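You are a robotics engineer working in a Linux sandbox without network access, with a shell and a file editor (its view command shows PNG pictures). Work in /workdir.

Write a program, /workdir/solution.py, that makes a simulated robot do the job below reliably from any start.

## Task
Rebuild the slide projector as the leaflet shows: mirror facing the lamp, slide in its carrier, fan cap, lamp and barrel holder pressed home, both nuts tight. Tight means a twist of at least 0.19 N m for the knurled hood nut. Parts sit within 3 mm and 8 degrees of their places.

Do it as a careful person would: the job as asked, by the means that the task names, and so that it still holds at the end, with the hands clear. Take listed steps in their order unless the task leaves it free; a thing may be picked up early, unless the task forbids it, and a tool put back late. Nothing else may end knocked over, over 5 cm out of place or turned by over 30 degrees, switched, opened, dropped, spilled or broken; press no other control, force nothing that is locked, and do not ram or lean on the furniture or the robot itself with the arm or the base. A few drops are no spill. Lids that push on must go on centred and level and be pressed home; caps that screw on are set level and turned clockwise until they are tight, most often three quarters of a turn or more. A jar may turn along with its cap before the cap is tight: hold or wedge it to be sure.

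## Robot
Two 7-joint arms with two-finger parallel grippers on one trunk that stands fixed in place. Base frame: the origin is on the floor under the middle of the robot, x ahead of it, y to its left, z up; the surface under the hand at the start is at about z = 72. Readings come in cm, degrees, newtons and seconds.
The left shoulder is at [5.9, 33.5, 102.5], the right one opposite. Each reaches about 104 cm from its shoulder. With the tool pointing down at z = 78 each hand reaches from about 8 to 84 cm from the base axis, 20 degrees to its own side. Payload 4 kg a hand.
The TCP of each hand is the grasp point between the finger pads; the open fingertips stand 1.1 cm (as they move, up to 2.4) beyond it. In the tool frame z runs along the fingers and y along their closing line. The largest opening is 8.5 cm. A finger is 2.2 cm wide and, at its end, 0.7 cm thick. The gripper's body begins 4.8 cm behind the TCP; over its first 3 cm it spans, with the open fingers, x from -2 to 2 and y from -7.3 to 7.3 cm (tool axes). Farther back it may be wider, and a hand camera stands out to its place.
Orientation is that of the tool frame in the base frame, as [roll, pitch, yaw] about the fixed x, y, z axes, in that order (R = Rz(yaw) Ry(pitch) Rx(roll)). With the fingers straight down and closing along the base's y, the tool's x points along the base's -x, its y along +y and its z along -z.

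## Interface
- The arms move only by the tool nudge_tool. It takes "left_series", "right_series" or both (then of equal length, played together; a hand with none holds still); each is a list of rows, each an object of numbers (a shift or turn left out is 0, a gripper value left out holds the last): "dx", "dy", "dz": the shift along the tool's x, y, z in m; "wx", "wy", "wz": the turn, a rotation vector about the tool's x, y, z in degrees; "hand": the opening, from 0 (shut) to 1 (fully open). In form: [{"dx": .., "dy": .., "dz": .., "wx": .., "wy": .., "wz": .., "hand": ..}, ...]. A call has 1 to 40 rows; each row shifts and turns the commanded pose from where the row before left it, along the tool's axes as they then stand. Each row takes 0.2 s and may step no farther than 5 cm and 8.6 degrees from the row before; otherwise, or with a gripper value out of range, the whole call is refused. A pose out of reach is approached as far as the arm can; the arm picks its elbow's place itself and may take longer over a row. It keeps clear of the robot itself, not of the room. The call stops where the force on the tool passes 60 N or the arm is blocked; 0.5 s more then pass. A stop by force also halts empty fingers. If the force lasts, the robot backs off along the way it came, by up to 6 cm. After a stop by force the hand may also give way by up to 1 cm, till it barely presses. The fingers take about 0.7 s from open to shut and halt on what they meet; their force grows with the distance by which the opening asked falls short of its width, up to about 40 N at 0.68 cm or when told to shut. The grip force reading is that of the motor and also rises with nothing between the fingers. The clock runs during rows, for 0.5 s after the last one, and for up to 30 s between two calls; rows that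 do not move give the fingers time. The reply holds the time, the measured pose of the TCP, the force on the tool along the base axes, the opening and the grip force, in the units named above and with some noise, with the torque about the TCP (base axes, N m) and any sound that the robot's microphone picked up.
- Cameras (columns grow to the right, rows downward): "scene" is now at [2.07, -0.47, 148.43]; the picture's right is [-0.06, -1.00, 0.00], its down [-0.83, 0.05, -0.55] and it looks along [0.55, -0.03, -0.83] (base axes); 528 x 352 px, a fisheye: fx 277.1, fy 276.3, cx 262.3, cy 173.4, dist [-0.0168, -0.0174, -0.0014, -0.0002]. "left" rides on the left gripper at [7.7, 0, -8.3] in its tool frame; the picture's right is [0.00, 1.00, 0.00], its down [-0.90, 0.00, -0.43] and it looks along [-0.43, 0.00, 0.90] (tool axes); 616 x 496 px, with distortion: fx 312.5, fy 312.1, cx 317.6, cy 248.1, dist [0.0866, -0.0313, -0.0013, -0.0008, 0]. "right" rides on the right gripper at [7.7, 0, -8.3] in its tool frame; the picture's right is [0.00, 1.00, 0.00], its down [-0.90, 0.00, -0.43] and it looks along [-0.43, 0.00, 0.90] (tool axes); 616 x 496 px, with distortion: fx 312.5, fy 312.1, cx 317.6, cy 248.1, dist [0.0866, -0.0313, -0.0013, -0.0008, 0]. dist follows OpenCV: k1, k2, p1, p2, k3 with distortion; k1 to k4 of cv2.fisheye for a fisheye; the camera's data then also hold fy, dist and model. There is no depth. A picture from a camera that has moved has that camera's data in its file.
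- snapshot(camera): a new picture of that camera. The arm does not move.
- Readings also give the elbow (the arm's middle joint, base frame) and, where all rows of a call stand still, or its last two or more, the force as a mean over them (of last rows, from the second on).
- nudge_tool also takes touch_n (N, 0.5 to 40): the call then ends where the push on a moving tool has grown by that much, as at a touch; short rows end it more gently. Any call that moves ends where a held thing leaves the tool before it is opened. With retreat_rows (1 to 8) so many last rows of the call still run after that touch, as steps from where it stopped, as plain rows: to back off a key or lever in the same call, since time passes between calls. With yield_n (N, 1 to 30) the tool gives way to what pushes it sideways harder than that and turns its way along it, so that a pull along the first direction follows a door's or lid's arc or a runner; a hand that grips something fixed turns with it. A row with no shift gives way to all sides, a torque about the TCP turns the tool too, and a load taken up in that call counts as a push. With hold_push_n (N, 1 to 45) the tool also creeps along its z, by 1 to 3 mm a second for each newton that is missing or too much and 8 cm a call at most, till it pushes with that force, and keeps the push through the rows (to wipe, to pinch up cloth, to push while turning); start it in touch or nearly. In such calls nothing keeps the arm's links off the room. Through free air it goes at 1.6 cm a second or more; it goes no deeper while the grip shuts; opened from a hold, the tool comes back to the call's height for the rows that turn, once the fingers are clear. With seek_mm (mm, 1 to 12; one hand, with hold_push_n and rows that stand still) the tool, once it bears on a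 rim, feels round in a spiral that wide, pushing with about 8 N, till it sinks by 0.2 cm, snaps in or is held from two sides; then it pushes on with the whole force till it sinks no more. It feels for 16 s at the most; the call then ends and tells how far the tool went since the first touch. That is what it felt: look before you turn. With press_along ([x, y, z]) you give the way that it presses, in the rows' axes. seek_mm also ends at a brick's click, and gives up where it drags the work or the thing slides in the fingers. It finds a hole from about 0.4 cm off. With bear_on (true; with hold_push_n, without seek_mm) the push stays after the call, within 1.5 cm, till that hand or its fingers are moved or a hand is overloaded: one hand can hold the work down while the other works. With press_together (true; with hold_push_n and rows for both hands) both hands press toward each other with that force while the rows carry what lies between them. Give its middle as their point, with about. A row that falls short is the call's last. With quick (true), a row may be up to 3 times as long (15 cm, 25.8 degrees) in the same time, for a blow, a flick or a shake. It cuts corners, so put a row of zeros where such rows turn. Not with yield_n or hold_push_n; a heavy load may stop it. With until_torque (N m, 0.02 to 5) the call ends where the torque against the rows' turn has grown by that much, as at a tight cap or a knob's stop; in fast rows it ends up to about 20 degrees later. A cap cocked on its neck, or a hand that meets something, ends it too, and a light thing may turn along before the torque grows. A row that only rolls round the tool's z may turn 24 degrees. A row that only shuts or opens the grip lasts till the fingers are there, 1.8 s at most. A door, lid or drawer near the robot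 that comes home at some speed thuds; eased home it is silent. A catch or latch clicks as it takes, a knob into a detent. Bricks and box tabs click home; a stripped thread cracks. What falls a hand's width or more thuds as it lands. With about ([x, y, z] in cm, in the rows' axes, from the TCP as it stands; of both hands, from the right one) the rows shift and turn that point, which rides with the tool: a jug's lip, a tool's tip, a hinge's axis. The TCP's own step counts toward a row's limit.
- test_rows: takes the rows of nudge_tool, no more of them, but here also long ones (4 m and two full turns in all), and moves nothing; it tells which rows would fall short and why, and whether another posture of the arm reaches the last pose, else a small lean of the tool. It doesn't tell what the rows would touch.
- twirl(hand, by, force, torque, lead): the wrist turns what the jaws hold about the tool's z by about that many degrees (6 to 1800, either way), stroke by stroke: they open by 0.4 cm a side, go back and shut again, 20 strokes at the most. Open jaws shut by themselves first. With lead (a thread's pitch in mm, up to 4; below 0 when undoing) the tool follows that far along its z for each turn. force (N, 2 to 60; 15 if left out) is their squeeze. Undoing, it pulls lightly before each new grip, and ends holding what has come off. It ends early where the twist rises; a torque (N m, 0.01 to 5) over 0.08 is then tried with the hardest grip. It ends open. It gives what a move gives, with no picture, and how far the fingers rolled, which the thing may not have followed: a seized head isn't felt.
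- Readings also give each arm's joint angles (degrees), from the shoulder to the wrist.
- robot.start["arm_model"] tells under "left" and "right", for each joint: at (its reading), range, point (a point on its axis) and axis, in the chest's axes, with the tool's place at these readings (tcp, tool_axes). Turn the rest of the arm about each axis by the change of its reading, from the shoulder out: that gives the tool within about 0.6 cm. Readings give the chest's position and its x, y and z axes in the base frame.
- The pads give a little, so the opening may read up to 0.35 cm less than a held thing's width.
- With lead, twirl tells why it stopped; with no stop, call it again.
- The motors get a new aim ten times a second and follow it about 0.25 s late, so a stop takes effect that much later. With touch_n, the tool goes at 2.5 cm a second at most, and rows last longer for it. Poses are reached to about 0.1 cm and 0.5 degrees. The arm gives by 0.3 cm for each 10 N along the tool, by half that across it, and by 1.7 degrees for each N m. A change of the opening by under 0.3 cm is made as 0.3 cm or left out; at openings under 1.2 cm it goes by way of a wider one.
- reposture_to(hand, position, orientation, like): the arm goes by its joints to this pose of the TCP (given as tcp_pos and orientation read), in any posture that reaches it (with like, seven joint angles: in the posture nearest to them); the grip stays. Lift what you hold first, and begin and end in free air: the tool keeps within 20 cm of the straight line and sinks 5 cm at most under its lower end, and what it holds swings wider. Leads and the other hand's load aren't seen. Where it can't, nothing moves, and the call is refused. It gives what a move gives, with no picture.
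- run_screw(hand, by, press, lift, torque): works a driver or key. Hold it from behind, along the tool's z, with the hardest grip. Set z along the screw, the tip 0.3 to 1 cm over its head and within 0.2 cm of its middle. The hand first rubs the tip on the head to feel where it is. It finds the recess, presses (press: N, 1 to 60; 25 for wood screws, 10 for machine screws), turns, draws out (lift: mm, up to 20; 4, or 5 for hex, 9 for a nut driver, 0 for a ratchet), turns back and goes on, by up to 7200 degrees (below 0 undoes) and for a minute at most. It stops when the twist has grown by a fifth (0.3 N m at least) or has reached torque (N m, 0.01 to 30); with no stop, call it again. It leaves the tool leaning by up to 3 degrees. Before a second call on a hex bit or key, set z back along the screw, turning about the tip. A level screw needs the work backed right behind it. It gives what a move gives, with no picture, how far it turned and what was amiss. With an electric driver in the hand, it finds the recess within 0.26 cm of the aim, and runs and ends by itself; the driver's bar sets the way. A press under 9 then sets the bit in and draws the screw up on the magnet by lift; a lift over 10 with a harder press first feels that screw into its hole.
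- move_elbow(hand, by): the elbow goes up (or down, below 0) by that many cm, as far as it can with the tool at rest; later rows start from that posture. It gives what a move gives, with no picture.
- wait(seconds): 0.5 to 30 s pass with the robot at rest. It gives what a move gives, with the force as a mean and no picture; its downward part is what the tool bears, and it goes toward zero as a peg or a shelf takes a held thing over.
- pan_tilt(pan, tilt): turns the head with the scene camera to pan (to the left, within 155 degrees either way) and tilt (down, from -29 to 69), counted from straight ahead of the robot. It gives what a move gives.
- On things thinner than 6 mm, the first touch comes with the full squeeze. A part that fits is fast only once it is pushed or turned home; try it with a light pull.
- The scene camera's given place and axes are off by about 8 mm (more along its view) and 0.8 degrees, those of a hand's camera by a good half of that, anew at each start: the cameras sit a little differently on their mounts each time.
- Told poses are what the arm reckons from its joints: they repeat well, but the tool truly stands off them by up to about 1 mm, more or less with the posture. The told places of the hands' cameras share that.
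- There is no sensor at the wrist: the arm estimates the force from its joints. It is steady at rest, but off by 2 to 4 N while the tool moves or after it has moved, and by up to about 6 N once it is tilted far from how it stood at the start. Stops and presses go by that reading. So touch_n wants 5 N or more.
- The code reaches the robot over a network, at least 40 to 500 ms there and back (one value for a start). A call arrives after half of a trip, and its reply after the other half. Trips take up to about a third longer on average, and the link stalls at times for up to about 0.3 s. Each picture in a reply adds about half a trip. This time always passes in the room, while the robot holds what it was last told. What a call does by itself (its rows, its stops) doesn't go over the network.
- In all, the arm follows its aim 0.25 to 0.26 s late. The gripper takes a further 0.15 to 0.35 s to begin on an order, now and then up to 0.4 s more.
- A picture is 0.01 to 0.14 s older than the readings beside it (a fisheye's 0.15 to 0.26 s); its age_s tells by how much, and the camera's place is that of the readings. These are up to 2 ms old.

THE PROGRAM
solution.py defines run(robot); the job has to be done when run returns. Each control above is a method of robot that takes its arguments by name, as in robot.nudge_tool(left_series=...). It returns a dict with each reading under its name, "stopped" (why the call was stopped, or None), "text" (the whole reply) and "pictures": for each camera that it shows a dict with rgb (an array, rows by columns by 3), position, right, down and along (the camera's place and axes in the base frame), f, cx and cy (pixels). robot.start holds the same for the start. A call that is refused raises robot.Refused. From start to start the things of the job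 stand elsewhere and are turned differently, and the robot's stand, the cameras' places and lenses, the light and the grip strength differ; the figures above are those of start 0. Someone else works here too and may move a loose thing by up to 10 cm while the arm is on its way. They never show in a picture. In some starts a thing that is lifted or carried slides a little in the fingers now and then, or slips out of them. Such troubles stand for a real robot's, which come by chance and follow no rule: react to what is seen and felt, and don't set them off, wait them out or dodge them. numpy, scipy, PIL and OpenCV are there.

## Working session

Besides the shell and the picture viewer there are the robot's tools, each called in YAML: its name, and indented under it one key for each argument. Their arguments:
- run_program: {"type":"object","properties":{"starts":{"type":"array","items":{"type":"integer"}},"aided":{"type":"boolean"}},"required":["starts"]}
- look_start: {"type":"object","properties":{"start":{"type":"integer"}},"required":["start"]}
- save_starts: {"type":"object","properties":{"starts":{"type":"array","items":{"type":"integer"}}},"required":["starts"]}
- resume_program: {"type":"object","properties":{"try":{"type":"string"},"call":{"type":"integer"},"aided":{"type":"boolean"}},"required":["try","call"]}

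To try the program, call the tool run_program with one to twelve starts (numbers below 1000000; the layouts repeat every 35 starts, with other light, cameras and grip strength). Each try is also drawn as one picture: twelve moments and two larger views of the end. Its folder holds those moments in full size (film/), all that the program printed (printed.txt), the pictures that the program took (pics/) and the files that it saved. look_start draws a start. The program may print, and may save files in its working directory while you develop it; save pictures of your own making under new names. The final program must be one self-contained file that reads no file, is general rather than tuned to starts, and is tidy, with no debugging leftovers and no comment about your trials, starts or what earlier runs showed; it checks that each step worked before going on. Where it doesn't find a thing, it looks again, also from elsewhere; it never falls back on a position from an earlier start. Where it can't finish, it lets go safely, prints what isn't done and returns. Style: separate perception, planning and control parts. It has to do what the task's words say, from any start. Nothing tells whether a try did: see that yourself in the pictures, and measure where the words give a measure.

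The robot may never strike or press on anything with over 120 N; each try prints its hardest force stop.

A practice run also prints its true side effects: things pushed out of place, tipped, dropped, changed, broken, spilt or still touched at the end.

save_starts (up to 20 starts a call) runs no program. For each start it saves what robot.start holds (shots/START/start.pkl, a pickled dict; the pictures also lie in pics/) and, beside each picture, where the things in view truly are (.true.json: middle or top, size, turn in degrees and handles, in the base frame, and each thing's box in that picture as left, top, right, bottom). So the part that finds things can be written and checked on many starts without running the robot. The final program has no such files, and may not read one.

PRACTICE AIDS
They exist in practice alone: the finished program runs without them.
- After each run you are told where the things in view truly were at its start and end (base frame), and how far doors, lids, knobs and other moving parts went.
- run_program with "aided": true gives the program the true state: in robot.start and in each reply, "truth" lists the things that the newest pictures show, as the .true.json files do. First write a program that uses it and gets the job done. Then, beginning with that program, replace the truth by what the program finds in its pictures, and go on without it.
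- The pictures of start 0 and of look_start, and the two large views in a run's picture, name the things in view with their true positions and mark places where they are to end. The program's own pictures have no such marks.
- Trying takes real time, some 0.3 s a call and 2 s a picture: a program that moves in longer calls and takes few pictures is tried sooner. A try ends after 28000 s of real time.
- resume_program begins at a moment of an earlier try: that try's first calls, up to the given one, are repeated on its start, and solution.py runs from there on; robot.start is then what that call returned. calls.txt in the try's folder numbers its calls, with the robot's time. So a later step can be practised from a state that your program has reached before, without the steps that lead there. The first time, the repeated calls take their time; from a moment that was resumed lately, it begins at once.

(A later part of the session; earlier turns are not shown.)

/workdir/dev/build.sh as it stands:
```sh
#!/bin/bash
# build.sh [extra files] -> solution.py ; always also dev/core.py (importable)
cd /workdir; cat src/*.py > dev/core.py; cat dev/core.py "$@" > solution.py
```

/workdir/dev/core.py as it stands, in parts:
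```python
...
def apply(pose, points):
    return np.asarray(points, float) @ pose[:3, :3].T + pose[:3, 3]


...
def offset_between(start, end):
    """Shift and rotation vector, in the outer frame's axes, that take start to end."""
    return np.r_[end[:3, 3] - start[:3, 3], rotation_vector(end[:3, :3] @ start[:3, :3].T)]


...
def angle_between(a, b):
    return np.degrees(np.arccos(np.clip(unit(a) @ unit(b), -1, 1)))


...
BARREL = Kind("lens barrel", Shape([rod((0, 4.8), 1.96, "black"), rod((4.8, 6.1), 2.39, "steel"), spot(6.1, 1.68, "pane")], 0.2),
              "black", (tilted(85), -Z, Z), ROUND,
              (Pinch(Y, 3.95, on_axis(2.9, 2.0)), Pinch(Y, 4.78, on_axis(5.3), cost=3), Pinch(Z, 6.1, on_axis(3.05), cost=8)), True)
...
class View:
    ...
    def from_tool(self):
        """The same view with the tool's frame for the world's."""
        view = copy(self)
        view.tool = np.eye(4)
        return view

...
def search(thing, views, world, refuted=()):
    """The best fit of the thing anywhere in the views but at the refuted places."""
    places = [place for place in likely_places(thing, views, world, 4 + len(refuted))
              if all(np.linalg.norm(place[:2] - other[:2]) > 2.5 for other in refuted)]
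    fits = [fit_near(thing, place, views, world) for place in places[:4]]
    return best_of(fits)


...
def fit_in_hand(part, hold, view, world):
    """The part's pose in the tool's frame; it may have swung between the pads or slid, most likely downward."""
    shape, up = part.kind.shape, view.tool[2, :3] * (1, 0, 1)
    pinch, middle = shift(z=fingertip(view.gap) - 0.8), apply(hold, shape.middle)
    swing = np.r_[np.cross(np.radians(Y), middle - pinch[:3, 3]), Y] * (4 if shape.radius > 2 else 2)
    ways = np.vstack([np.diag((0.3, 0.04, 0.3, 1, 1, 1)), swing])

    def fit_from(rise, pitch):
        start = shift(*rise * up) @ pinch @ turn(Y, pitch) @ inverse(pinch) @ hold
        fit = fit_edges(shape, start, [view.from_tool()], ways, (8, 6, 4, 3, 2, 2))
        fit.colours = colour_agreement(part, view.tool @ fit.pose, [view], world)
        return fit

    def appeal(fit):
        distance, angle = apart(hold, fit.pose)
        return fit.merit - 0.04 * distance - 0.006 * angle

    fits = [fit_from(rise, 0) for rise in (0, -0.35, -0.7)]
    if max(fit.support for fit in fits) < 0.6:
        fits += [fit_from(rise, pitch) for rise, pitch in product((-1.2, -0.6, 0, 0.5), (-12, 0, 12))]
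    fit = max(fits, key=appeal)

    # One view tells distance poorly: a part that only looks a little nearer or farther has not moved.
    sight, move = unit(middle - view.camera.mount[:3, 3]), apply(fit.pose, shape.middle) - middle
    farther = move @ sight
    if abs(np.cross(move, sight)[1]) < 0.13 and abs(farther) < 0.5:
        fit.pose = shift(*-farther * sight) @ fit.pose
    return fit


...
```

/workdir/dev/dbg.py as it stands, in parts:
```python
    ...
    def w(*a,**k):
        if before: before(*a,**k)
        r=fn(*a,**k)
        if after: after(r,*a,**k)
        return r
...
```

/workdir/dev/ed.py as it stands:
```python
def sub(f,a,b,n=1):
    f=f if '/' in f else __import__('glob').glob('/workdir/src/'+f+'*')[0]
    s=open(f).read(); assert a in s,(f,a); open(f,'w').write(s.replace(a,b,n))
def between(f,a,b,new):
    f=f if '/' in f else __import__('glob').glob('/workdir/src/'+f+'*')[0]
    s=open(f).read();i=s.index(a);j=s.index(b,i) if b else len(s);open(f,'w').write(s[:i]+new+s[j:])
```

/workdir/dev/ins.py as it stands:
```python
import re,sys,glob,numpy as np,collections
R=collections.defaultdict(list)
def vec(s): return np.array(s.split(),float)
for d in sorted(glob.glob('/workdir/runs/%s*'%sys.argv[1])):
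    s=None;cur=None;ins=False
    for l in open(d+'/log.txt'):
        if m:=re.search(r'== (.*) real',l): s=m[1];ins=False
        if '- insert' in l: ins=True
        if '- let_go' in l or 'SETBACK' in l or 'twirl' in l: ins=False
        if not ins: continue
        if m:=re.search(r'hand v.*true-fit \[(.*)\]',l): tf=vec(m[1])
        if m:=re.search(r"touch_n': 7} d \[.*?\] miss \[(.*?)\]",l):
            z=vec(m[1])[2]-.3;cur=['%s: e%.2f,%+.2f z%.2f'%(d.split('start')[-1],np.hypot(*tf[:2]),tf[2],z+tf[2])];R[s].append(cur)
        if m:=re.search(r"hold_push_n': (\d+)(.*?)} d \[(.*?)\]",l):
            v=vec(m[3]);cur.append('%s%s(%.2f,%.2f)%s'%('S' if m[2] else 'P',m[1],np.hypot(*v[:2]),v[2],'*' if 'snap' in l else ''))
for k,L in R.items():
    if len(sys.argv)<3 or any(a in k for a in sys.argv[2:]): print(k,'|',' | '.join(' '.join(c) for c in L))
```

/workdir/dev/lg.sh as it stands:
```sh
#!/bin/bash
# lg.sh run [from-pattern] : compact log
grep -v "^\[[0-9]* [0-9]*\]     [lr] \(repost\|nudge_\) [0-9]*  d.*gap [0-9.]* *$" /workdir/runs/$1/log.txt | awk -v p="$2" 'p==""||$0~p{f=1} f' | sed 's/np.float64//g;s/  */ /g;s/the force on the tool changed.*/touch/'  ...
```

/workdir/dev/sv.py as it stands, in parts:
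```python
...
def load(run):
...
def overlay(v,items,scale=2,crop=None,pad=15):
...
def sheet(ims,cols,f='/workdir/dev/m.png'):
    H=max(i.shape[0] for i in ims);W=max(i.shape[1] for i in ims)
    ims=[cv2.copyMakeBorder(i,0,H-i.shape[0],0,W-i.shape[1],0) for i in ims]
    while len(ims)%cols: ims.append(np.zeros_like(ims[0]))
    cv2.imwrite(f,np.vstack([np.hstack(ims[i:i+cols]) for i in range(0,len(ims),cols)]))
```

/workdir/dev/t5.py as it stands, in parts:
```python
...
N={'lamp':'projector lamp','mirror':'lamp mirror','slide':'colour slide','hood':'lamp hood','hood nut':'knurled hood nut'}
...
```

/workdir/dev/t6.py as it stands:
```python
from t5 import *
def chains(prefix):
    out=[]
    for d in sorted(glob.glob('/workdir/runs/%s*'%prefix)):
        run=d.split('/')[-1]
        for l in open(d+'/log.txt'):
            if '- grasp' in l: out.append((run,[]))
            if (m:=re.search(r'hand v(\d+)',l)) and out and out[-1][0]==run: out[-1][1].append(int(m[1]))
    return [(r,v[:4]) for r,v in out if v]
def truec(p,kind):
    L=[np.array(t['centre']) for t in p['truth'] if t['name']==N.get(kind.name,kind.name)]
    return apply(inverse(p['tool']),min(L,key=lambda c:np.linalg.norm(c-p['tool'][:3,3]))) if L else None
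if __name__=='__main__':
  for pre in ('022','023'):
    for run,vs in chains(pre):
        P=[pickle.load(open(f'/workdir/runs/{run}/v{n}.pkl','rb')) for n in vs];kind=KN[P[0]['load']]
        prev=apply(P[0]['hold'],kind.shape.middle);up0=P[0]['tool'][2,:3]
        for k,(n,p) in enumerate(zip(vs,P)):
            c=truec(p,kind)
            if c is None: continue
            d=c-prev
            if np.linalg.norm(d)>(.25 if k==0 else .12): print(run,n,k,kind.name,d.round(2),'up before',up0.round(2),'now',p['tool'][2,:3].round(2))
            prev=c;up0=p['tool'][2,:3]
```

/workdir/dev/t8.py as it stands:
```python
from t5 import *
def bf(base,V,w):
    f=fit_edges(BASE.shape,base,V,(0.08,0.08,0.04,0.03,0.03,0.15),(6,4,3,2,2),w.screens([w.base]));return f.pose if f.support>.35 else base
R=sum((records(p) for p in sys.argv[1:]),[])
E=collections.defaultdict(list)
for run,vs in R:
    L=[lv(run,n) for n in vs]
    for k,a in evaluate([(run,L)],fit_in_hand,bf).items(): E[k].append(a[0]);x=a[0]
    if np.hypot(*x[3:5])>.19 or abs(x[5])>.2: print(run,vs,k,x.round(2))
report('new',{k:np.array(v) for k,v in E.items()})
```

```bash
cd /workdir/dev && cat > t.py <<'E'
from t6 import *
import core
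fe=core.fit_edges
def spy(shape,start,*a):
    f=fe(shape,start,*a);print('    %.2f'%f.support,offset_between(hold,start).round(2),offset_between(hold,f.pose).round(2));return f
core.fit_edges=spy
ims=[]
for run,vs in (('023_start7',[228,233,236]),):
    L=[lv(run,n) for n in vs];kind=KN[L[0][2]['load']];hold=L[0][2]['hold'];w=L[1][1];part=next(t for t in w.parts if t.kind is kind and t.pose is None)
    for v,_,p in L:
        f=fit_in_hand(part,hold,v,w);hold=f.pose;print(run,v.name,(truec(p,kind)-apply(hold,kind.shape.middle)).round(2))
        ims.append(overlay(v.from_tool(),[(kind.shape,hold)],crop=480))
sheet(ims,3)
E
python3 t.py
```

```text
    0.70 [0. 0. 0. 0. 0. 0.] [ 0.01 -0.01  0.08  0.12 -0.13 -0.4 ]
    0.71 [-0.    0.    0.35  0.    0.    0.  ] [-0.02 -0.02  0.12  0.2   0.   -0.3 ]
    0.35 [-0.   0.   0.7  0.   0.   0. ] [ 0.04 -0.    0.64  0.44 -0.39 -0.43]
023_start7 228 [0.1  0.11 0.05]
    0.59 [0. 0. 0. 0. 0. 0.] [-0.02  0.01  0.    0.16 -0.13 -0.18]
    0.59 [0.   0.   0.35 0.   0.   0.  ] [-0.05  0.01  0.04  0.23  0.   -0.18]
    0.35 [0.  0.  0.7 0.  0.  0. ] [-0.01  0.01  0.68  0.11  0.99 -0.26]
    0.19 [ -0.23   0.     1.18  -0.   -12.     0.  ] [ -0.19   0.     1.02   0.02 -10.18   0.01]
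    0.20 [0.  0.  1.2 0.  0.  0. ] [-0.03  0.    1.18  0.06 -3.03  0.07]
    0.26 [ 0.24  0.    1.17  0.   12.   -0.  ] [ 0.11 -0.    0.96  0.33 13.15 -0.1 ]
    0.35 [ -0.24   0.     0.58  -0.   -12.     0.  ] [-0.05 -0.    0.32  0.25 -7.89 -0.16]
    0.42 [0.  0.  0.6 0.  0.  0. ] [-0.   -0.    0.39  0.26 -5.42 -0.17]
    0.54 [ 0.24  0.    0.57  0.   12.   -0.  ] [ 0.1  -0.02  0.24  0.18  7.44 -0.09]
    0.65 [ -0.24   0.    -0.02  -0.   -12.     0.  ] [-0.06  0.01 -0.06  0.15 -4.43 -0.1 ]
    0.59 [0. 0. 0. 0. 0. 0.] [-0.02  0.01  0.    0.16 -0.13 -0.18]
    0.38 [ 0.23  0.   -0.03  0.   12.   -0.  ] [-0.06  0.01  0.12  0.12 13.35 -0.04]
    0.56 [ -0.24   0.    -0.52  -0.   -12.     0.  ] [-0.16  0.01 -0.02  0.13 -6.05 -0.15]
    0.47 [-0.   0.  -0.5  0.   0.   0. ] [-0.03  0.01 -0.29 -0.02  4.41 -0.19]
    0.40 [ 0.23  0.   -0.53  0.   12.   -0.  ] [-0.07  0.   -0.18 -0.17  5.91 -0.2 ]
023_start7 233 [0.09 0.06 0.07]
    0.50 [0. 0. 0. 0. 0. 0.] [ 0.04  0.   -0.03  1.15  1.4  -0.57]
    0.36 [0.   0.   0.35 0.   0.   0.  ] [ 0.11 -0.    0.4   0.16 -0.63  0.04]
    0.33 [0.  0.  0.7 0.  0.  0. ] [ 0.06 -0.01  0.54  0.19  1.25  0.11]
    0.16 [ -0.22   0.     1.17  -0.   -12.     0.  ] [ -0.3    0.     1.01  -0.04 -12.17   0.07]
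    0.22 [0.  0.  1.2 0.  0.  0. ] [ 0.04 -0.01  1.17  0.16 -1.32  0.16]
    0.32 [ 0.23  0.    1.18  0.   12.   -0.  ] [ 0.15  0.02  1.04 -0.07 13.12 -0.15]
    0.33 [ -0.22   0.     0.57  -0.   -12.     0.  ] [-0.02  0.    0.21  0.13 -7.66 -0.03]
    0.33 [0.  0.  0.6 0.  0.  0. ] [ 0.07 -0.01  0.52  0.16  1.16  0.06]
    0.51 [ 0.23  0.    0.58  0.   12.   -0.  ] [ 0.21  0.04  0.28 -0.12 12.84 -0.23]
    0.29 [ -0.23   0.    -0.03  -0.   -12.     0.  ] [  0.07   0.    -0.04   0.06 -10.56  -0.08]
    0.50 [0. 0. 0. 0. 0. 0.] [ 0.04  0.   -0.03  1.15  1.4  -0.57]
    0.51 [ 0.23  0.   -0.02  0.   12.   -0.  ] [-0.03 -0.    0.32  0.09  8.02 -0.07]
    0.51 [ -0.23   0.    -0.53  -0.   -12.     0.  ] [-0.25 -0.    0.11 -0.14 -3.14 -0.08]
    0.35 [-0.   0.  -0.5  0.   0.   0. ] [ 0.08 -0.   -0.62  0.03  1.64  0.13]
    0.34 [ 0.23  0.   -0.52  0.   12.   -0.  ] [ 0.03  0.01 -0.33 -1.27  8.25  0.86]
023_start7 236 [ 0.34  0.03 -0.05]
```

View /workdir/dev/m.png

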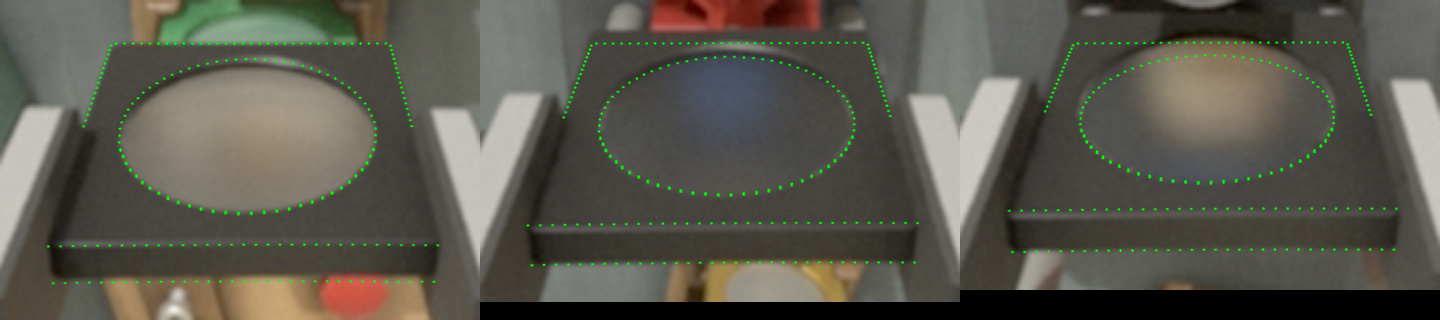

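```bash
cd /workdir/dev && cat > e.py <<'E'
from ed import *
sub('40','fit.merit - 0.04 * distance - 0.006 * angle','fit.merit - 0.08 * distance - min(0.02 * angle, 0.12)')
sub('40','[1]) < 0.13','[1]) < 0.12')
E
python3 e.py && ./build.sh dev/dbg.py && time python3 t8.py 022 023
```

```text
022_start5 [399, 403, 406] hood nut [-0.02  0.    0.11 -0.04 -0.21  0.05]
023_start15 [149, 153, 156] lamp [ 0.06  0.02 -0.27  0.06 -0.   -0.27]
023_start7 [343, 348, 351] steel-framed lens [-0.02  0.09 -0.13  0.07  0.18 -0.05]
023_start8 [448, 452, 455] hood nut [ 0.05 -0.12  0.04  0.06 -0.2   0.04]
023_start8 [502, 505, 508] slide carrier [ 0.06  0.01 -0.04  0.07  0.19 -0.02]
new hand lat 0.077 z 0.075 | rel lat rms 0.088 p90 0.14 max 0.21 z 0.062 max 0.27
    whee 0.09/0.06 cap 0.08/0.04 lamp 0.08/0.08 mirr 0.07/0.08 brass 0.07/0.04 filt 0.06/0.06 steel 0.07/0.05 hood 0.09/0.07 nut 0.11/0.06 carr 0.11/0.06 slid 0.10/0.08 lens  0.08/0.06 hold 0.10/0.07
real	1m2.380s
user	1m36.609s
sys	0m1.024s
```

```bash
cd /workdir/dev && python3 ins.py 023 lamp holder slide nut cap | cut -c1-2600
```

```text
fan cap | 11: e0.05,+0.04 z0.12 P14(0.05,-0.10)* | 12: e0.05,-0.02 z0.61 P14(0.09,-0.72)* | 13: e0.09,-0.01 z0.07 P14(0.04,-0.10)* | 14: e0.12,+0.11 z0.04 P14(0.03,-0.04) | 15: e0.04,+0.07 z0.22 P14(0.03,-0.14)* | 16: e0.05,+0.06 z0.17 P14(0.04,-0.12)* | 3: e0.05,-0.07 z0.08 P14(0.05,-0.12)* | 4: e0.05,+0.03 z0.16 P14(0.03,-0.14)* | 7: e0.10,-0.05 z0.11 P14(0.02,-0.10)* | 8: e0.06,-0.03 z0.12 P14(0.04,-0.14)*
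lamp | 12: e0.04,-0.04 z0.80 P14(0.02,-0.34) | 13: e0.03,-0.02 z0.96 P14(0.01,-0.10) | 13: e0.05,-0.05 z0.96 P14(0.03,-0.16) | 13: e0.08,-0.05 z0.98 P14(0.12,-0.20) | 13: e0.04,-0.07 z0.91 P14(0.01,-0.02) | 13: e0.03,+0.02 z0.68 P14(0.02,-0.14) | 14: e0.03,-0.03 z0.61 P14(0.05,-0.20) | 15: e0.06,-0.23 z0.55 P14(0.00,-0.10) | 15: e0.05,-0.16 z0.56 P14(0.01,-0.13) | 16: e0.08,-0.01 z0.97 P14(0.07,-0.14) | 16: e0.03,-0.06 z0.79 P14(0.04,-0.16) | 16: e0.10,-0.01 z1.02 P14(0.03,-0.01) | 16: e0.07,-0.01 z1.00 P14(0.04,-0.01) | 16: e0.08,+0.03 z1.05 P14(0.01,-0.01) | 16: e0.05,-0.02 z0.83 P14(0.06,-0.31) | 4: e0.02,-0.00 z0.62 P14(0.01,-0.20) | 7: e0.26,-0.28 z0.36 P14(0.05,-0.12) | 8: e0.08,-0.12 z0.45 P14(0.04,-0.12)
hood nut | 12: e0.08,+0.01 z0.71 P14(0.01,-0.02) | 12: e0.04,+0.00 z0.72 P14(0.01,0.00) | 13: e0.05,+0.02 z0.63 P14(0.01,-0.01) | 13: e0.04,-0.05 z0.64 P14(0.00,0.00) | 14: e0.02,-0.01 z0.64 P14(0.01,-0.01) | 14: e0.03,+0.04 z0.74 P14(0.01,-0.04) | 15: e0.13,-0.06 z0.63 P14(0.01,-0.01) | 15: e0.07,+0.02 z0.67 P14(0.01,0.00) | 16: e0.05,-0.03 z0.71 P14(0.01,-0.01) | 16: e0.08,+0.14 z0.84 P14(0.00,-0.18) | 3: e0.07,+0.04 z0.45 P14(0.00,-0.01) | 3: e0.03,-0.05 z0.64 P14(0.01,-0.02) | 4: e0.04,+0.08 z0.69 P14(0.01,0.00) | 4: e0.04,+0.07 z0.73 P14(0.01,0.00) | 7: e0.06,+0.01 z0.55 P14(0.01,-0.01) | 7: e0.09,+0.03 z0.61 P14(0.01,0.00) | 8: e0.08,-0.10 z0.93 P14(0.20,-0.33) | 8: e0.14,+0.01 z1.01 P14(0.10,-0.06) | 8: e0.16,-0.04 z0.96 P14(0.09,-0.05) | 8: e0.11,-0.09 z0.64 P14(0.01,-0.01)
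slide carrier | 12: e0.15,+0.05 z0.04 | 13: e0.09,-0.01 z0.02 | 14: e0.06,-0.02 z0.24 | 15: e0.09,-0.08 z0.01 | 16: e0.09,+0.06 z0.10 | 3: e0.13,-0.43 z0.07 P14(0.02,-0.04) | 3: e0.16,-0.34 z2.25 P14(0.24,-0.11) | 3: e0.09,-0.36 z2.13 P14(0.15,-2.11) | 3: e0.07,-0.32 z2.23 P14(0.28,-0.10) | 3: e0.04,-0.32 z2.18 P14(0.11,-0.06) | 3: e0.06,-0.33 z2.18 P14(0.22,-0.13) | 3: e0.04,-0.34 z2.18 P14(0.24,-0.09) | 3: e0.06,-0.34 z0.55 P14(0.05,-0.53) | 3: e0.09,-0.27 z0.79 P14(0.04,-0.12) | 3: e0.08,-0.30 z2.22 P14(0.28,-0.12) | 3: e0.08,-0.36 z0.67 P14(0.03,-0.13) | 3: e0.04,-0.28 z2.25 P14(0.17,-0.07) | 3: e0.06,-0.36 z2.17 P14(0.09,0.00) | 3: e0.07,-0.29 z2.10 P14(0.16,-1.69) | 3: e0.03,-0.27 z2.06 P14(0.14,-0.10) | 3: e0.06,-0.06 z0.01 | 4: e0.04,-0.03 z0.04 | 7: e0.08,-0.15 z-0.07 | 8: e0.07,+0.00 z0.05
slide | 12: e0.04,-0.03 z0.16 | 13: e0.04,-0.07 z0.03 | 14: e0.07,-0.11 z0.04 | 15: e0.13,-0.13 z0.02 | 16: e0.02,-0.08 z0.06 | 3: e0.12,-0.09 z0.08 | 4: e0.22,-0.42 z3.72 P14(0.06,-0.04) | 4: e0.15,-0.39 z3.77 P14(0.11,-0.08) | 4: e0.13,-0.37 z3.75 P14(0.05,-0.04) | 4: e0.16,-0.37 z3.76 P14(0.02,-0.03) | 4: e0.14,-0.39 z3.75 P14(0.05,-0.03) | 4: e0.18,-0.40 z3.72 P14(0.03,-0.04) | 4: e0.11,-0.37 z3.75 P14(0.13,-0.06) | 4: e0.16,-0.36 z3.75 P14(0.09,-0.04) | 4: e0.07,-0.37 z3.71 P14(0.16,-0.06) | 4: e0.07,+0.06 z3.75 P14(0.05,-0.03) | 4: e0.06,+0.04 z3.73 P14(0.13,-0.01) | 4: e0.03,+0.00 z3.70 P14(0.13,-0.02) | 4: e0.05,+0.02 z3.73 P14(0.06,-0.04) | 4: e0.02,+0.02 z3.71 P14(0.02,-0.03) | 4: e0.06,+0.03 z3.75 P14(0.06,-0.05) | 4: e0.04,-0.08 z0.07 | 7: e0.07,-0.19 z-0.03 | 8: e0.06,-0.04 z0.07 | 8: e0.09,-0.15 z0.02
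barrel holder | 12: e0.04,+0.08 z0.60 P14(0.02,-0.11) | 13: e0.15,+0.05 z0.56 P14(0.05,-0.49)* | 14: e0.09,+0.08 z1.18 P14(0.11,-1.16)* | 15: e0.24,+0.14 z1.17 P14(0.05,-0.03) | 15: e0.25,+0.16 z1.19 P14(0.06,-0.02) | 15: e0.15,+0.16 z1.18 P14(0.08,-0.04) | 15: e0.24,+0.20 z1.23 P14(0.06,-0.04) | 15: e0.20,+0.20 z1.22 P14(0.03,-0.01) | 15: e0.17,+0.17 z1.17 P14(0.06,-0.02) | 15: e0.24,+0.21 z1.20 P14(0.09,-0.05) | 15: e0.07,+0.16 z1.20 P14(0.05,-0.02) | 15: e0.10,+0.18 z1.17 P14(0.06,-0.04) | 15: e0.14,+0.23 z1.21 P14(0.07,-0.01) | 15: e0.11,+0.19 z1.13 P14(0.07,-0.04) | 15: e0.07,+0.23 z1.21 P14(0.05,-0.02) | 15: e0.04,+0.19 z1.17 P14(0.01,-0.01) | 15: e0.13,+0.23 z1.14 P14(0.04,-0.01) | 15: e0.14,+0.22 z1.15 P14(0.17,-0.07) | 15: e0.06,-0.06 z0.58 P14(0.05,-0.14) | 16: e0.10,-0.01 z0.59 P14(0.02,-0.07) | 3: e0.04,+0.06 z0.82 P14(0.04,-0.38) | 4: e0.12,+0.04 z0.62 P14(0.02,-0.12) | 7: e0.05,+0.03 z0.68 P14(0.02,-0.61)* | 8: e0.02,+0.01 z0.96 P14(0.02,-0.50)
```

```bash
cd /workdir/dev && ./lg.sh 023_start15 "== barrel holder" 210 | grep -v "nudge_ [12] .*touch_n': 12" | head -60; echo; ./lg.sh 023_start4 "== slide real" 200 | grep -n "hand v\|base\|located\|SETBACK\|plan\|refine" | head -70
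```

```text
[634 1807] == barrel holder real 848
[640 1820] refine [637, 640] sup 0.72 seen 1072 col 0.54 ft 1.0 m 0.71 [ 0. 0.05 0.06 0.35 -0.31 0.03]
[640 1820] near sup 0.72 seen 1060 col 0.54 ft 1.0 m 0.71 [ 71.26 -29.63 74.11 0.7 -0.8 81.18]
[640 1820] located barrel holder [ 71.26 -29.66 74.11 -0. 0. 81.35] off goal [ 16.78 -15.28 -2.91] 8.6 true-fit [ 0.04 -0.04 0.02]
[640 1820] plan True ('right', (0.2), (6.36), 'lean 0 cam -0.0 hd 81', 'lean 0 cam -0.0 hd 90')
[640 1820] - grasp
[643 1832] refine [643] sup 0.55 seen 622 col 0.29 ft 1.0 m 0.40 [ 0.01 -0.03 0.02 1.49 0.12 -0.34]
[645 1838] r nudge_ 4 {'touch_n': 12} d [-0.06 -0.06 -4.89] miss [-0.07 0.02 -0.08 -0. 0. 0.29] F [-1.1 2.1 0.7] gap 7.6 
[646 1840] r nudge_ 5 {'touch_n': 7} d [ 0.03 -0.01 -1.13] miss [-0.04 0.01 -0.01 0.1 -0.02 0.29] F [-0.1 2.2 1.4] gap 7.6 
[650 1846] hand v650 sup 0.67 seen 879 col 0.17 ft 1.0 m 0.42 [ 0.33 0.01 0.03 0.2 6.36 -0.03] true-fit [-0.06 -0.15 0.09]
[650 1846] - insert
[655 1854] hand v655 sup 0.63 seen 900 col 0.17 ft 1.0 m 0.40 [ 0.14 -0.03 0.02 0.26 2.75 0.19] true-fit [ 0.05 -0.18 0.15]
[655 1854] base sup 0.69 seen 887 col 0.00 ft 1.0 m 0.32 [ 0.02 -0. -0.01 -0. 0. -0.03]
[656 1857] r nudge_ 3 {'touch_n': 12} d [ 0.03 0.05 -4.11] miss [ 0. -0.02 -0.02 0.03 -0.24 -0.04] F [ 0.6 1.4 -0.1] gap 6.4 
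[658 1858] hand v658 sup 0.64 seen 923 col 0.22 ft 1.0 m 0.43 [ 0.04 0. 0.02 0.13 0.78 -0.03] true-fit [-0.03 -0.24 0.14]
[658 1858] base sup 0.71 seen 1534 col 0.00 ft 1.0 m 0.34 [ 0.02 -0. -0.02 -0. -0. -0.03]
[660 1863] r nudge_ 9 {'touch_n': 7} d [-0.02 0.03 -0.8 ] miss [ 0. 0.01 1.33 0.01 0.09 -0.03] F [0.6 1.9 2. ] gap 6.4 touch
[660 1863] part in base frame [11.19 -0. 6.02 -0.09 0.01 -0.03]
[661 1866] r nudge_ 12 {'hold_push_n': 14} d [ 0.05 0.02 -0.03] miss None F [-1. 0.9 13.6] gap 6.4 right_mean force=[-1.09, 0.94, 12.66]
[664 1869] hand v664 sup 0.64 seen 925 col 0.17 ft 1.0 m 0.40 [0.03 0. 0.02 0.21 0.36 0.26] true-fit [-0.04 -0.25 0.16]
[666 1873] r nudge_ 9 {'touch_n': 7} d [ 0.01 0.05 -0.8 ] miss [-0.02 -0.04 1.33 0.07 0.35 0.17] F [-0.1 2.6 -1.1] gap 6.4 touch
[666 1873] part in base frame [11.37 -0.04 6.02 -0.35 0.07 0.17]
[667 1877] r nudge_ 12 {'hold_push_n': 14} d [ 0.04 0.04 -0.02] miss None F [-2.3 1.3 13.6] gap 6.4 right_mean force=[-2.28, 1.38, 12.67]
[670 1879] hand v670 sup 0.66 seen 973 col 0.18 ft 1.0 m 0.42 [ 0. -0. 0.01 0.14 0.03 0.12] true-fit [ 0.01 -0.15 0.16]
[672 1884] r nudge_ 9 {'touch_n': 7} d [ 0.01 -0.03 -0.79] miss [ 0.01 -0. 1.32 -0.1 0.07 -0. ] F [-0.5 2.8 0.8] gap 6.4 touch
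[672 1884] part in base frame [11.08 0. 6.01 -0.07 -0.1 -0. ]
[673 1887] r nudge_ 12 {'hold_push_n': 14} d [ 0.07 0.03 -0.04] miss None F [-2.8 1.2 13.9] gap 6.4 right_mean force=[-2.48, 1.55, 12.56]
[676 1890] hand v676 sup 0.65 seen 978 col 0.18 ft 1.0 m 0.42 [-0.02 -0. -0. -0.17 -0.24 -0.17] true-fit [-0.04 -0.24 0.2 ]
[678 1894] r nudge_ 9 {'touch_n': 7} d [-0.04 0.02 -0.78] miss [ 0.04 0.02 1.33 -0.03 -0.16 0.11] F [-0.4 2.1 0.5] gap 6.4 touch
[678 1894] part in base frame [11.18 0.19 6.02 0.16 -0.03 0.11]
[679 1898] r nudge_ 12 {'hold_push_n': 14} d [ 0.06 0.02 -0.04] miss None F [-2.7 1.8 13.8] gap 6.4 right_mean force=[-2.58, 1.54, 12.64]
[682 1900] hand v682 sup 0.62 seen 957 col 0.19 ft 1.0 m 0.41 [-0.02 -0.01 0. -0.15 -0.12 -0.19] true-fit [ 0.01 -0.2 0.2 ]
[684 1905] r nudge_ 9 {'touch_n': 7} d [ 0. 0.02 -0.81] miss [ 0.05 -0.02 1.32 -0.25 0.12 -0.15] F [0. 2.1 1. ] gap 6.4 touch
[684 1905] part in base frame [11.24 -0.09 6.01 -0.12 -0.25 -0.15]
[685 1908] r nudge_ 12 {'hold_push_n': 14} d [ 0.03 -0.01 -0.01] miss None F [-0.8 0.4 14. ] gap 6.4 right_mean force=[-0.97, 0.51, 12.64]
[688 1911] hand v688 sup 0.65 seen 923 col 0.18 ft 1.0 m 0.42 [0. 0.01 0.01 0.11 0.03 0.13] true-fit [ 0. -0.17 0.17]
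[690 1916] r nudge_ 9 {'touch_n': 7} d [ 0. 0.02 -0.87] miss [-0.01 0.01 1.3 -0.02 0.2 -0.3 ] F [-0.2 0.6 1.4] gap 6.4 touch
[690 1916] part in base frame [11.32 0.11 5.99 -0.2 -0.02 -0.3 ]
[691 1919] r nudge_ 12 {'hold_push_n': 14} d [ 0.05 0.03 -0.02] miss None F [-2.9 -0.3 13. ] gap 6.4 right_mean force=[-2.81, -0.2, 12.52]
[694 1922] hand v694 sup 0.65 seen 961 col 0.17 ft 1.0 m 0.41 [ 0.02 -0. 0.01 0.2 0.28 0.17] true-fit [ 0.04 -0.24 0.21]
[696 1926] r nudge_ 9 {'touch_n': 7} d [ 0.02 0. -0.87] miss [-0.01 -0.01 1.29 -0.24 0.07 0.25] F [0.6 2.8 0.9] gap 6.4 touch
[696 1926] part in base frame [11.36 -0.14 5.98 -0.07 -0.24 0.25]
[697 1930] r nudge_ 12 {'hold_push_n': 14} d [ 0.07 0.05 -0.05] miss None F [-1.8 1.6 13.8] gap 6.4 right_mean force=[-1.24, 1.81, 12.55]
[700 1932] hand v700 sup 0.59 seen 894 col 0.19 ft 1.0 m 0.38 [-0.22 0.02 -0.02 -0.81 -3.39 0.23] true-fit [-0.03 -0.06 0.16]
[702 1937] r nudge_ 9 {'touch_n': 7} d [-0.03 0.01 -0.78] miss [-0. -0.03 1.34 0.18 -0.27 0.14] F [-0.1 2. 1.5] gap 6.4 touch
[702 1937] part in base frame [11.09 0.15 6.03 0.27 0.18 0.14]
[703 1940] r nudge_ 12 {'hold_push_n': 14} d [ 0.04 0.03 -0.02] miss None F [-2.9 0. 14.2] gap 6.4 right_mean force=[-2.6, 0.19, 12.83]
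[706 1943] hand v706 sup 0.61 seen 899 col 0.17 ft 1.0 m 0.38 [ 0.11 -0.05 0.01 0.62 2.26 -0.41] true-fit [ 0.06 -0.08 0.18]
[708 1947] r nudge_ 9 {'touch_n': 7} d [-0.02 0.07 -0.83] miss [-0.01 0.03 1.29 0.33 0.01 0.03] F [0.5 1.2 0.8] gap 6.4 touch
[708 1947] part in base frame [11.02 -0.15 5.98 -0.01 0.33 0.03]
[709 1950] r nudge_ 12 {'hold_push_n': 14} d [ 0.05 0.03 -0.04] miss None F [ 0. 0. 14.3] gap 6.4 right_mean force=[0.11, 0.02, 12.66]
[712 1953] hand v712 sup 0.63 seen 917 col 0.19 ft 1.0 m 0.41 [ 0.04 0.03 0.02 -0.23 0.59 -0.28] true-fit [ 0.06 -0.13 0.23]
[714 1957] r nudge_ 9 {'touch_n': 7} d [ 0. -0.01 -0.8 ] miss [ 0.04 -0.09 1.28 0.22 -0.07 -0.07] F [0.5 1.6 0.3] gap 6.4 touch
[714 1957] part in base frame [11.53 0.05 5.97 0.07 0.22 -0.07]
[715 1961] r nudge_ 12 {'hold_push_n': 14} d [ 0.06 0.03 -0.01] miss None F [-1.8 -0.1 13. ] gap 6.4 right_mean force=[-1.78, -0.02, 12.61]
[718 1963] hand v718 sup 0.63 seen 918 col 0.18 ft 1.0 m 0.40 [-0.03 -0. -0. -0.09 -0.28 -0.12] true-fit [ 0.07 -0.09 0.19]
[720 1968] r nudge_ 9 {'touch_n': 7} d [ 0.01 0.01 -0.83] miss [-0.01 -0.04 1.24 0.14 -0.05 0.05] F [0.3 2.2 0.2] gap 6.4 touch
[720 1968] part in base frame [10.97 -0.01 5.93 0.05 0.14 0.05]
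[721 1971] r nudge_ 12 {'hold_push_n': 14} d [ 0.04 0.06 -0.04] miss None F [-3.4 0.8 13.8] gap 6.4 right_mean force=[-3.04, 1.04, 12.74]
[724 1974] hand v724 sup 0.61 seen 917 col 0.19 ft 1.0 m 0.40 [-0.03 -0.01 0.01 -0.2 -0.28 -0.19] true-fit [ 0.01 -0.07 0.23]

2:[531 1339] refine [528, 531] sup 0.74 seen 995 col 0.14 ft 1.0 m 0.45 [-0.09 0.01 0. -0.28 -1.1 -0.84]
3:[531 1339] located slide [ 49.66 35.51 75.71 -0. 0. -120.25] off goal [-9.88 35.53 -2.69] 30.2 true-fit [-0.06 -0.01 -0.01]
4:[531 1339] plan True ('left', (2.3), (5.0), 'lean 0 cam +0.0 hd -120', 'lean 0 cam +0.0 hd -90')
6:[534 1349] refine [534] sup 0.82 seen 434 col 0.23 ft 1.0 m 0.53 [-0. -0.01 0.03 -0.33 0.19 -0.03]
9:[541 1359] hand v541 sup 0.75 seen 626 col 0.40 ft 1.0 m 0.61 [ 0.06 -0.01 0.06 -0.02 0.01 0.22] true-fit [-0.03 0.03 -0.09]
11:[546 1367] hand v546 sup 0.62 seen 624 col 0.49 ft 1.0 m 0.56 [ 0.1 -0. 0.04 -0.08 2.83 -0.12] true-fit [ 0.02 0.22 -0.51]
12:[546 1367] base sup 0.64 seen 1311 col 0.00 ft 1.0 m 0.31 [-0.01 -0.01 -0.01 0. -0. 0.01]
14:[549 1370] hand v549 sup 0.63 seen 635 col 0.63 ft 1.0 m 0.63 [ 0. -0. 0.01 0.02 0.53 0.04] true-fit [-0.08 0.21 -0.42]
15:[549 1370] base sup 0.62 seen 2918 col 0.00 ft 1.0 m 0.31 [ 0. 0. -0.01 -0. 0. 0.04]
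17:[551 1373] part in base frame [ 6.85 -0. 10.53 -0.11 -0.05 0.18]
19:[555 1378] hand v555 sup 0.62 seen 637 col 0.54 ft 1.0 m 0.59 [-0.03 0. 0.01 0.03 -0.61 -0.05] true-fit [ 0.05 0.14 -0.39]
21:[557 1380] part in base frame [ 6.66 0. 10.56 0.12 0.07 -0.29]
23:[561 1385] hand v561 sup 0.61 seen 634 col 0.56 ft 1.0 m 0.60 [-0.01 -0. 0.01 -0.01 -0.11 0.01] true-fit [ 0.02 0.13 -0.37]
25:[563 1388] part in base frame [ 6.83 0.01 10.52 0.1 0.18 0.21]
27:[567 1392] hand v567 sup 0.62 seen 633 col 0.51 ft 1.0 m 0.57 [-0.02 0. 0.01 -0.04 -0.41 -0.05] true-fit [-0.03 0.16 -0.37]
29:[569 1395] part in base frame [ 6.83 -0.07 10.53 -0.14 -0.01 -0.23]
31:[573 1400] hand v573 sup 0.62 seen 631 col 0.52 ft 1.0 m 0.57 [-0.01 0. 0.01 0.01 -0.2 0.06] true-fit [-0.04 0.13 -0.39]
33:[575 1402] part in base frame [ 6.85 -0.01 10.54 -0.43 -0.01 0.22]
35:[579 1407] hand v579 sup 0.63 seen 630 col 0.50 ft 1.0 m 0.57 [-0.02 0. 0.01 -0. -0.32 0.01] true-fit [ 0.03 0.18 -0.4 ]
37:[581 1410] part in base frame [ 6.7 -0.08 10.52 -0.04 -0.19 -0.31]
39:[585 1414] hand v585 sup 0.62 seen 628 col 0.51 ft 1.0 m 0.58 [-0.01 0. 0.01 0.03 -0.12 0.03] true-fit [ 0.02 0.11 -0.37]
41:[587 1417] part in base frame [ 6.63 -0.01 10.53 -0.4 0.23 -0.22]
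43:[591 1422] hand v591 sup 0.62 seen 628 col 0.47 ft 1.0 m 0.55 [-0.01 0. 0.01 -0.03 -0.16 -0.08] true-fit [-0.03 0.16 -0.36]
45:[593 1424] part in base frame [ 6.85 -0.11 10.51 -0.03 0.19 -0.05]
47:[597 1429] hand v597 sup 0.62 seen 627 col 0.46 ft 1.0 m 0.54 [-0.02 -0. 0.01 -0.03 -0.4 0.01] true-fit [-0.02 0.07 -0.37]
49:[599 1431] part in base frame [ 6.89 -0.01 10.48 -0.26 -0.02 -0.06]
51:[603 1436] hand v603 sup 0.78 seen 609 col 0.68 ft 1.0 m 0.78 [-0.11 0. 0.4 0.1 -2.52 -0.14] true-fit [-0.06 -0.03 0.06]
53:[605 1439] part in base frame [ 6.56 0.05 10.09 0.04 0. 0.09]
55:[609 1444] hand v609 sup 0.81 seen 610 col 0.70 ft 1.0 m 0.82 [-0. 0. 0. -0.11 -0.19 0.11] true-fit [-0.05 -0.03 0.04]
57:[611 1447] part in base frame [ 7.13 -0.02 10.09 -0.07 0.1 -0.13]
59:[615 1452] hand v615 sup 0.81 seen 609 col 0.74 ft 1.0 m 0.81 [ 0. -0. -0.01 0.14 0.08 -0.08] true-fit [ 0.03 -0.01 0. ]
61:[617 1454] part in base frame [ 6.44 -0.2 10.1 0.07 0.11 -0.04]
63:[621 1459] hand v621 sup 0.80 seen 609 col 0.86 ft 1.0 m 0.80 [-0.02 -0. -0. -0.07 -0.73 0.14] true-fit [ 0.04 -0.03 0.02]
65:[623 1462] part in base frame [ 6.57 0.12 10.11 -0.3 0.15 0.4 ]
67:[627 1467] hand v627 sup 0.81 seen 607 col 0.86 ft 1.0 m 0.81 [ 0.01 0. -0. -0.03 0.17 -0.03] true-fit [0. 0.02 0.02]
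69:[629 1470] part in base frame [ 7.18 -0.19 10.09 -0.23 -0.02 -0.06]
71:[633 1475] hand v633 sup 0.80 seen 607 col 0.85 ft 1.0 m 0.80 [ 0. -0. -0.01 0.12 0.15 -0.05] true-fit [-0.04 -0.04 0.03]
73:[635 1478] part in base frame [ 7.11 0.12 10.13 -0.02 0.23 -0.1 ]
75:[639 1482] hand v639 sup 0.80 seen 608 col 0.86 ft 1.0 m 0.80 [ 0. 0. -0. -0.03 -0.02 -0.09] true-fit [ 0.02 0.06 -0. ]
76:[639 1482] !! SETBACK the slide does not go in
79:[643 1488] hand v643 sup 0.77 seen 606 col 0.86 ft 1.0 m 0.78 [-0.01 -0. 0.01 -0.07 -0.78 0.29] true-fit [-0.03 -0.02 0.03]
82:[645 1492] part in base frame [ 24.19 -18.58 2.51 0.09 0.43 0.2 ]
85:[654 1511] refine [651, 654] sup 0.85 seen 1097 col 0.61 ft 1.0 m 0.88 [ 0.04 0.07 0.06 -0.47 0.09 0.13]
87:[654 1511] located slide [ 40.98 -17.33 74.55 -0. -0. -89.68] off goal [-18.55 -17.31 -3.84] 0.3 true-fit [-0.08 -0.07 -0.05]
88:[654 1511] plan True ('right', (2.1), (5.0), 'lean 0 cam -0.0 hd 90', 'lean 0 cam -0.0 hd 90')
90:[657 1521] refine [657] sup 0.92 seen 478 col 0.34 ft 1.0 m 0.69 [-0.01 -0.05 -0.02 -0.13 0.09 0.15]
93:[664 1531] hand v664 sup 0.87 seen 662 col 0.34 ft 1.0 m 0.68 [-0.01 -0. -0.01 -0.27 0.07 0.07] true-fit [-0.06 -0.01 -0.09]
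95:[668 1536] hand v668 sup 0.84 seen 664 col 0.08 ft 1.0 m 0.45 [-0. 0. -0.01 -0.11 0.12 0.25] true-fit [-0.05 -0.07 -0.08]
96:[668 1536] base sup 0.75 seen 611 col 0.00 ft 1.0 m 0.34 [ 0. 0.03 -0. 0. 0. -0. ]
98:[671 1540] hand v671 sup 0.78 seen 665 col -0.07 ft 1.0 m 0.31 [-0. -0. 0. 0.03 0.03 -0.05] true-fit [-0.04 -0.01 -0.08]
99:[671 1540] base sup 0.75 seen 846 col 0.00 ft 1.0 m 0.35 [-0. 0. 0. 0. 0. -0.01]
101:[674 1546] part in base frame [6.78 0.03 6.55 0.12 0.24 0.27]
104:[683 1567] refine [680, 683] sup 0.80 seen 754 col 0.19 ft 1.0 m 0.51 [ 0.02 0.02 0.04 -0.01 0.36 -0.2 ]
105:[683 1567] located slide [ 59.58 0.04 78.58 -0. 0. -89.97] off goal [0.05 0.04 0.19] 0.1 true-fit [-0.08 -0.04 -0.08]
107:[691 1580] refine [687, 691] sup 0.68 seen 931 col 0.47 ft 1.0 m 0.62 [-0.05 -0.08 -0. 0.52 -0.55 1.32]
109:[691 1580] located lens barrel [ 72.4 9.19 74.04 36.62 79.09 -38.95] off goal [14.86 11.76 -4.21] 41.3 true-fit [ 0.01 0.01 -0.1 ]
110:[691 1580] plan True ('left', (2.7), (3.95), 'lean 5 cam +0.1 hd -49', 'lean 0 cam +0.0 hd -90')
112:[695 1594] refine [695] sup 0.71 seen 738 col 0.55 ft 1.0 m 0.69 [ 0.04 -0.01 -0.08 -0.06 -0.1 -0.75]
115:[702 1604] hand v702 sup 0.71 seen 1096 col 0.59 ft 1.0 m 0.73 [ 0.01 -0. -0. -0.04 -0.18 0.04] true-fit [-0.07 0.07 -0.05]
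117:[707 1609] hand v707 sup 0.72 seen 1094 col 0.63 ft 1.0 m 0.75 [ 0. -0. 0. 0. 0.08 0.01] true-fit [-0.02 0.05 0.04]
118:[707 1609] base sup 0.56 seen 607 col 0.00 ft 1.0 m 0.25 [-0.01 -0.01 0. -0. -0. 0.01]
120:[710 1613] hand v710 sup 0.68 seen 1095 col 0.63 ft 1.0 m 0.71 [ 0. 0. 0.01 0.01 0.12 -0.05] true-fit [ 0.03 -0.01 -0.03]
121:[710 1613] base sup 0.47 seen 1088 col 0.00 ft 1.0 m 0.22 [-0. -0.01 -0.01 -0. -0. 0.03]
123:[713 1617] part in base frame [ 8.66 0.02 6.51 -127.01 -0.06 -127.2 ]
126:[722 1631] refine [719, 722] sup 0.61 seen 1198 col 0.31 ft 1.0 m 0.48 [-0.09 0.04 -0.16 -0.69 1.57 0.38]
127:[722 1631] located lens barrel [ 59.45 -1.84 78.1 66.61 -64.33 70.97] off goal [-0.04 0. -0.13] 5.0 true-fit [ 0.02 -0.02 0.13]
129:[729 1648] refine [726, 729] sup 0.78 seen 1578 col 0.44 ft 1.0 m 0.71 [ 0.13 0.03 0.43 -0.88 10.78 0.23]
131:[729 1648] located barrel holder [ 77.38 -15.99 73.66 44.05 84.86 -68.71] off goal [ 18.35 -13.07 -4.83] 88.1 true-fit [-0.08 -0.02 -0.02]
132:[729 1648] plan False ('right', (8.5), (0.71), 'lean 14 cam +0.2 hd 19', 'lean 30 cam +0.5 hd 90')
134:[732 1656] refine [732] sup 0.84 seen 708 col 0.49 ft 1.0 m 0.76 [ 0.02 -0.02 0.01 0. -0.1 -0.01]
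```

```bash
cd /workdir/dev && cat > t.py <<'E'
from t6 import *
ims=[]
for run,vs in (('023_start15',[650,655,658]),):
    L=[lv(run,n) for n in vs];kind=KN[L[0][2]['load']];hold=hold0=L[0][2]['hold'];w=L[1][1];part=next(t for t in w.parts if t.kind is kind and t.pose is None)
    for v,_,p in L:
        f=fit_in_hand(part,hold,v,w);hold=f.pose;print(run,v.name,f.support,offset_between(hold0,hold).round(2),(truec(p,kind)-apply(hold,kind.shape.middle)).round(2),[ {k:t[k] for k in t if k not in('box',)} for t in p['truth'] if 'holder' in t['name']])
        ims.append(overlay(v.from_tool(),[(kind.shape,hold)],crop=520))
sheet(ims,3)
E
python3 t.py
```

```text
023_start15 650 0.6400004297927062 [-0.04  0.02  0.    0.29 -1.81  0.19] [-0.01 -0.05 -0.06] [{'name': 'barrel holder', 'centre': [71.2, -29.7, 79.7], 'size': [1.4, 6.4, 5.5], 'yaw': 81.0, 'tilt': 0, 'foot_top_z': [76.9, 82.4]}]
023_start15 655 0.6223672089187572 [ 0.17 -0.    0.05  0.04  3.62  0.05] [-0.04  0.05 -0.11] [{'name': 'barrel holder', 'centre': [54.5, -14.5, 85.2], 'size': [1.4, 6.4, 5.5], 'yaw': 90.0, 'tilt': 6, 'foot_top_z': [82.4, 88.0]}]
023_start15 658 0.7065271914300376 [ 0.02 -0.02  0.03  0.32 -0.63  0.02] [-0.05 -0.02 -0.03] [{'name': 'barrel holder', 'centre': [54.5, -14.6, 81.1], 'size': [1.4, 6.4, 5.5], 'yaw': 90.0, 'tilt': 9, 'foot_top_z': [78.3, 84.0]}]
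```

View /workdir/dev/m.png

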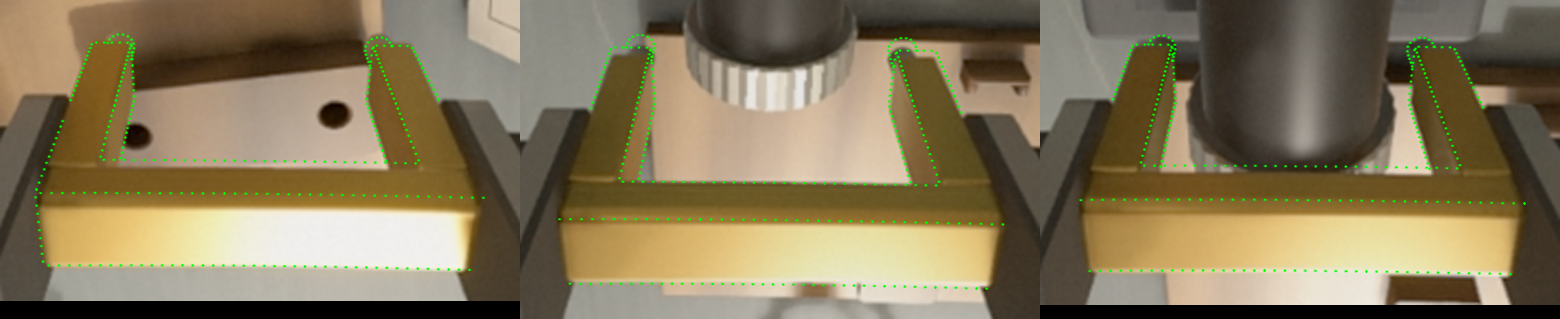

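```bash
cd /workdir/dev && cat > t.py <<'E'
from t6 import *
import t6
D=collections.defaultdict(list)
def chains_all(prefix):
    out=[]
    for d in sorted(glob.glob('/workdir/runs/%s*'%prefix)):
        run=d.split('/')[-1]
        for l in open(d+'/log.txt'):
            if '- grasp' in l: out.append((run,[]))
            if (m:=re.search(r'hand v(\d+)',l)) and out and out[-1][0]==run: out[-1][1].append(int(m[1]))
    return [(r,v) for r,v in out if v]
for pre in ('021','022','023'):
  for run,vs in chains_all(pre):
    P=[pickle.load(open(f'/workdir/runs/{run}/v{n}.pkl','rb')) for n in vs];kind=KN[P[0]['load']];h0=P[0]['hold'];E=[]
    for p in P:
        L=[t for t in p['truth'] if t['name']==N.get(kind.name,kind.name)]
        if not L or kind is BARREL: continue
        t=min(L,key=lambda t:np.linalg.norm(np.array(t['centre'])-p['tool'][:3,3]))
        E.append((angle_between((p['tool']@h0)[:3,2],Z)-t['tilt'],angle_between((p['tool']@p['hold'])[:3,2],Z)-t['tilt']))
    if E:
        E=np.array(E);D[kind.name].append(E[min(2,len(E)-1),0])
        if abs(E).max()>2.5: print(run,vs[0],kind.name,'nominal',E[:8,0].round(0),'believed',E[1:8,1].round(0))
for k,v in D.items(): print(k,len(v),np.std(v).round(1))
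E
python3 t.py
```

```text
022_start1 168 lamp nominal [-1. -1. -1. -8.  7.  1. 13. 11.] believed [-1. -1. -8. -0. -7. -2. -3.]
022_start1 230 lamp nominal [-1. -1. -1. -5.  4.  2.  3.] believed [-1. -1. -5. -1. -4.  0.]
022_start1 702 barrel holder nominal [-0. -0.] believed [4.]
022_start2 168 lamp nominal [-1. -1. -1.  3.] believed [-1. -1.  2.]
022_start5 162 lamp nominal [-1.  0.  0. -6.] believed [ 0.  0. -6.]
022_start5 325 steel-framed lens nominal [0. 0. 0.] believed [ 0. -3.]
022_start5 399 hood nut nominal [ 0. -0. -0.] believed [-2. -3.]
022_start6 675 barrel holder nominal [ 0. -0.  0.] believed [-1. -3.]
022_start9 574 slide carrier nominal [ 0.  0. -0.] believed [-1. -3.]
023_start12 171 lamp nominal [-1. -2.  1.] believed [-3. -1.]
023_start12 452 hood nut nominal [ 0.  0. -0.] believed [-2. -3.]
023_start15 650 barrel holder nominal [0. 0. 0. 0. 0. 0. 0. 0.] believed [ -6.  -9. -10. -10. -10. -10. -10.]
023_start16 416 hood nut nominal [ 0. -0.  0.] believed [-3.  0.]
023_start16 456 hood nut nominal [ 0. -0.  0.] believed [-3.  0.]
023_start16 605 barrel holder nominal [-0. -0.  0.] believed [-4. -2.]
023_start3 170 lamp nominal [-1.  0.  0.  1. -1.  1.] believed [-1. -1.  0. -3.  0.]
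023_start3 564 slide carrier nominal [ 0. -0. -1.  2. -0.  1. -3. -4.] believed [-1. -2. -2. -6. -3. -8. -6.]
023_start3 802 barrel holder nominal [0. 3.] believed [3.]
023_start4 391 hood nut nominal [ 0. -0.] believed [-3.]
023_start4 541 slide nominal [ 0.  0. -0. -1. -0. -1. -1. -2.] believed [ 0. -3. -4. -3. -4. -3. -4.]
023_start8 407 hood nut nominal [ 0. -0. -0.] believed [-3. -3.]
023_start8 448 hood nut nominal [ 0. -0.  0.  0. -0.] believed [-3. -3. -3. -3.]
fan wheel 20 0.4
fan cap 19 0.4
lamp 25 0.6
mirror 16 0.2
brass-framed lens 16 0.4
green heat filter 16 0.4
steel-framed lens 16 0.3
hood 17 0.3
hood nut 49 0.3
slide carrier 17 0.4
slide 17 0.2
barrel holder 25 0.6
```

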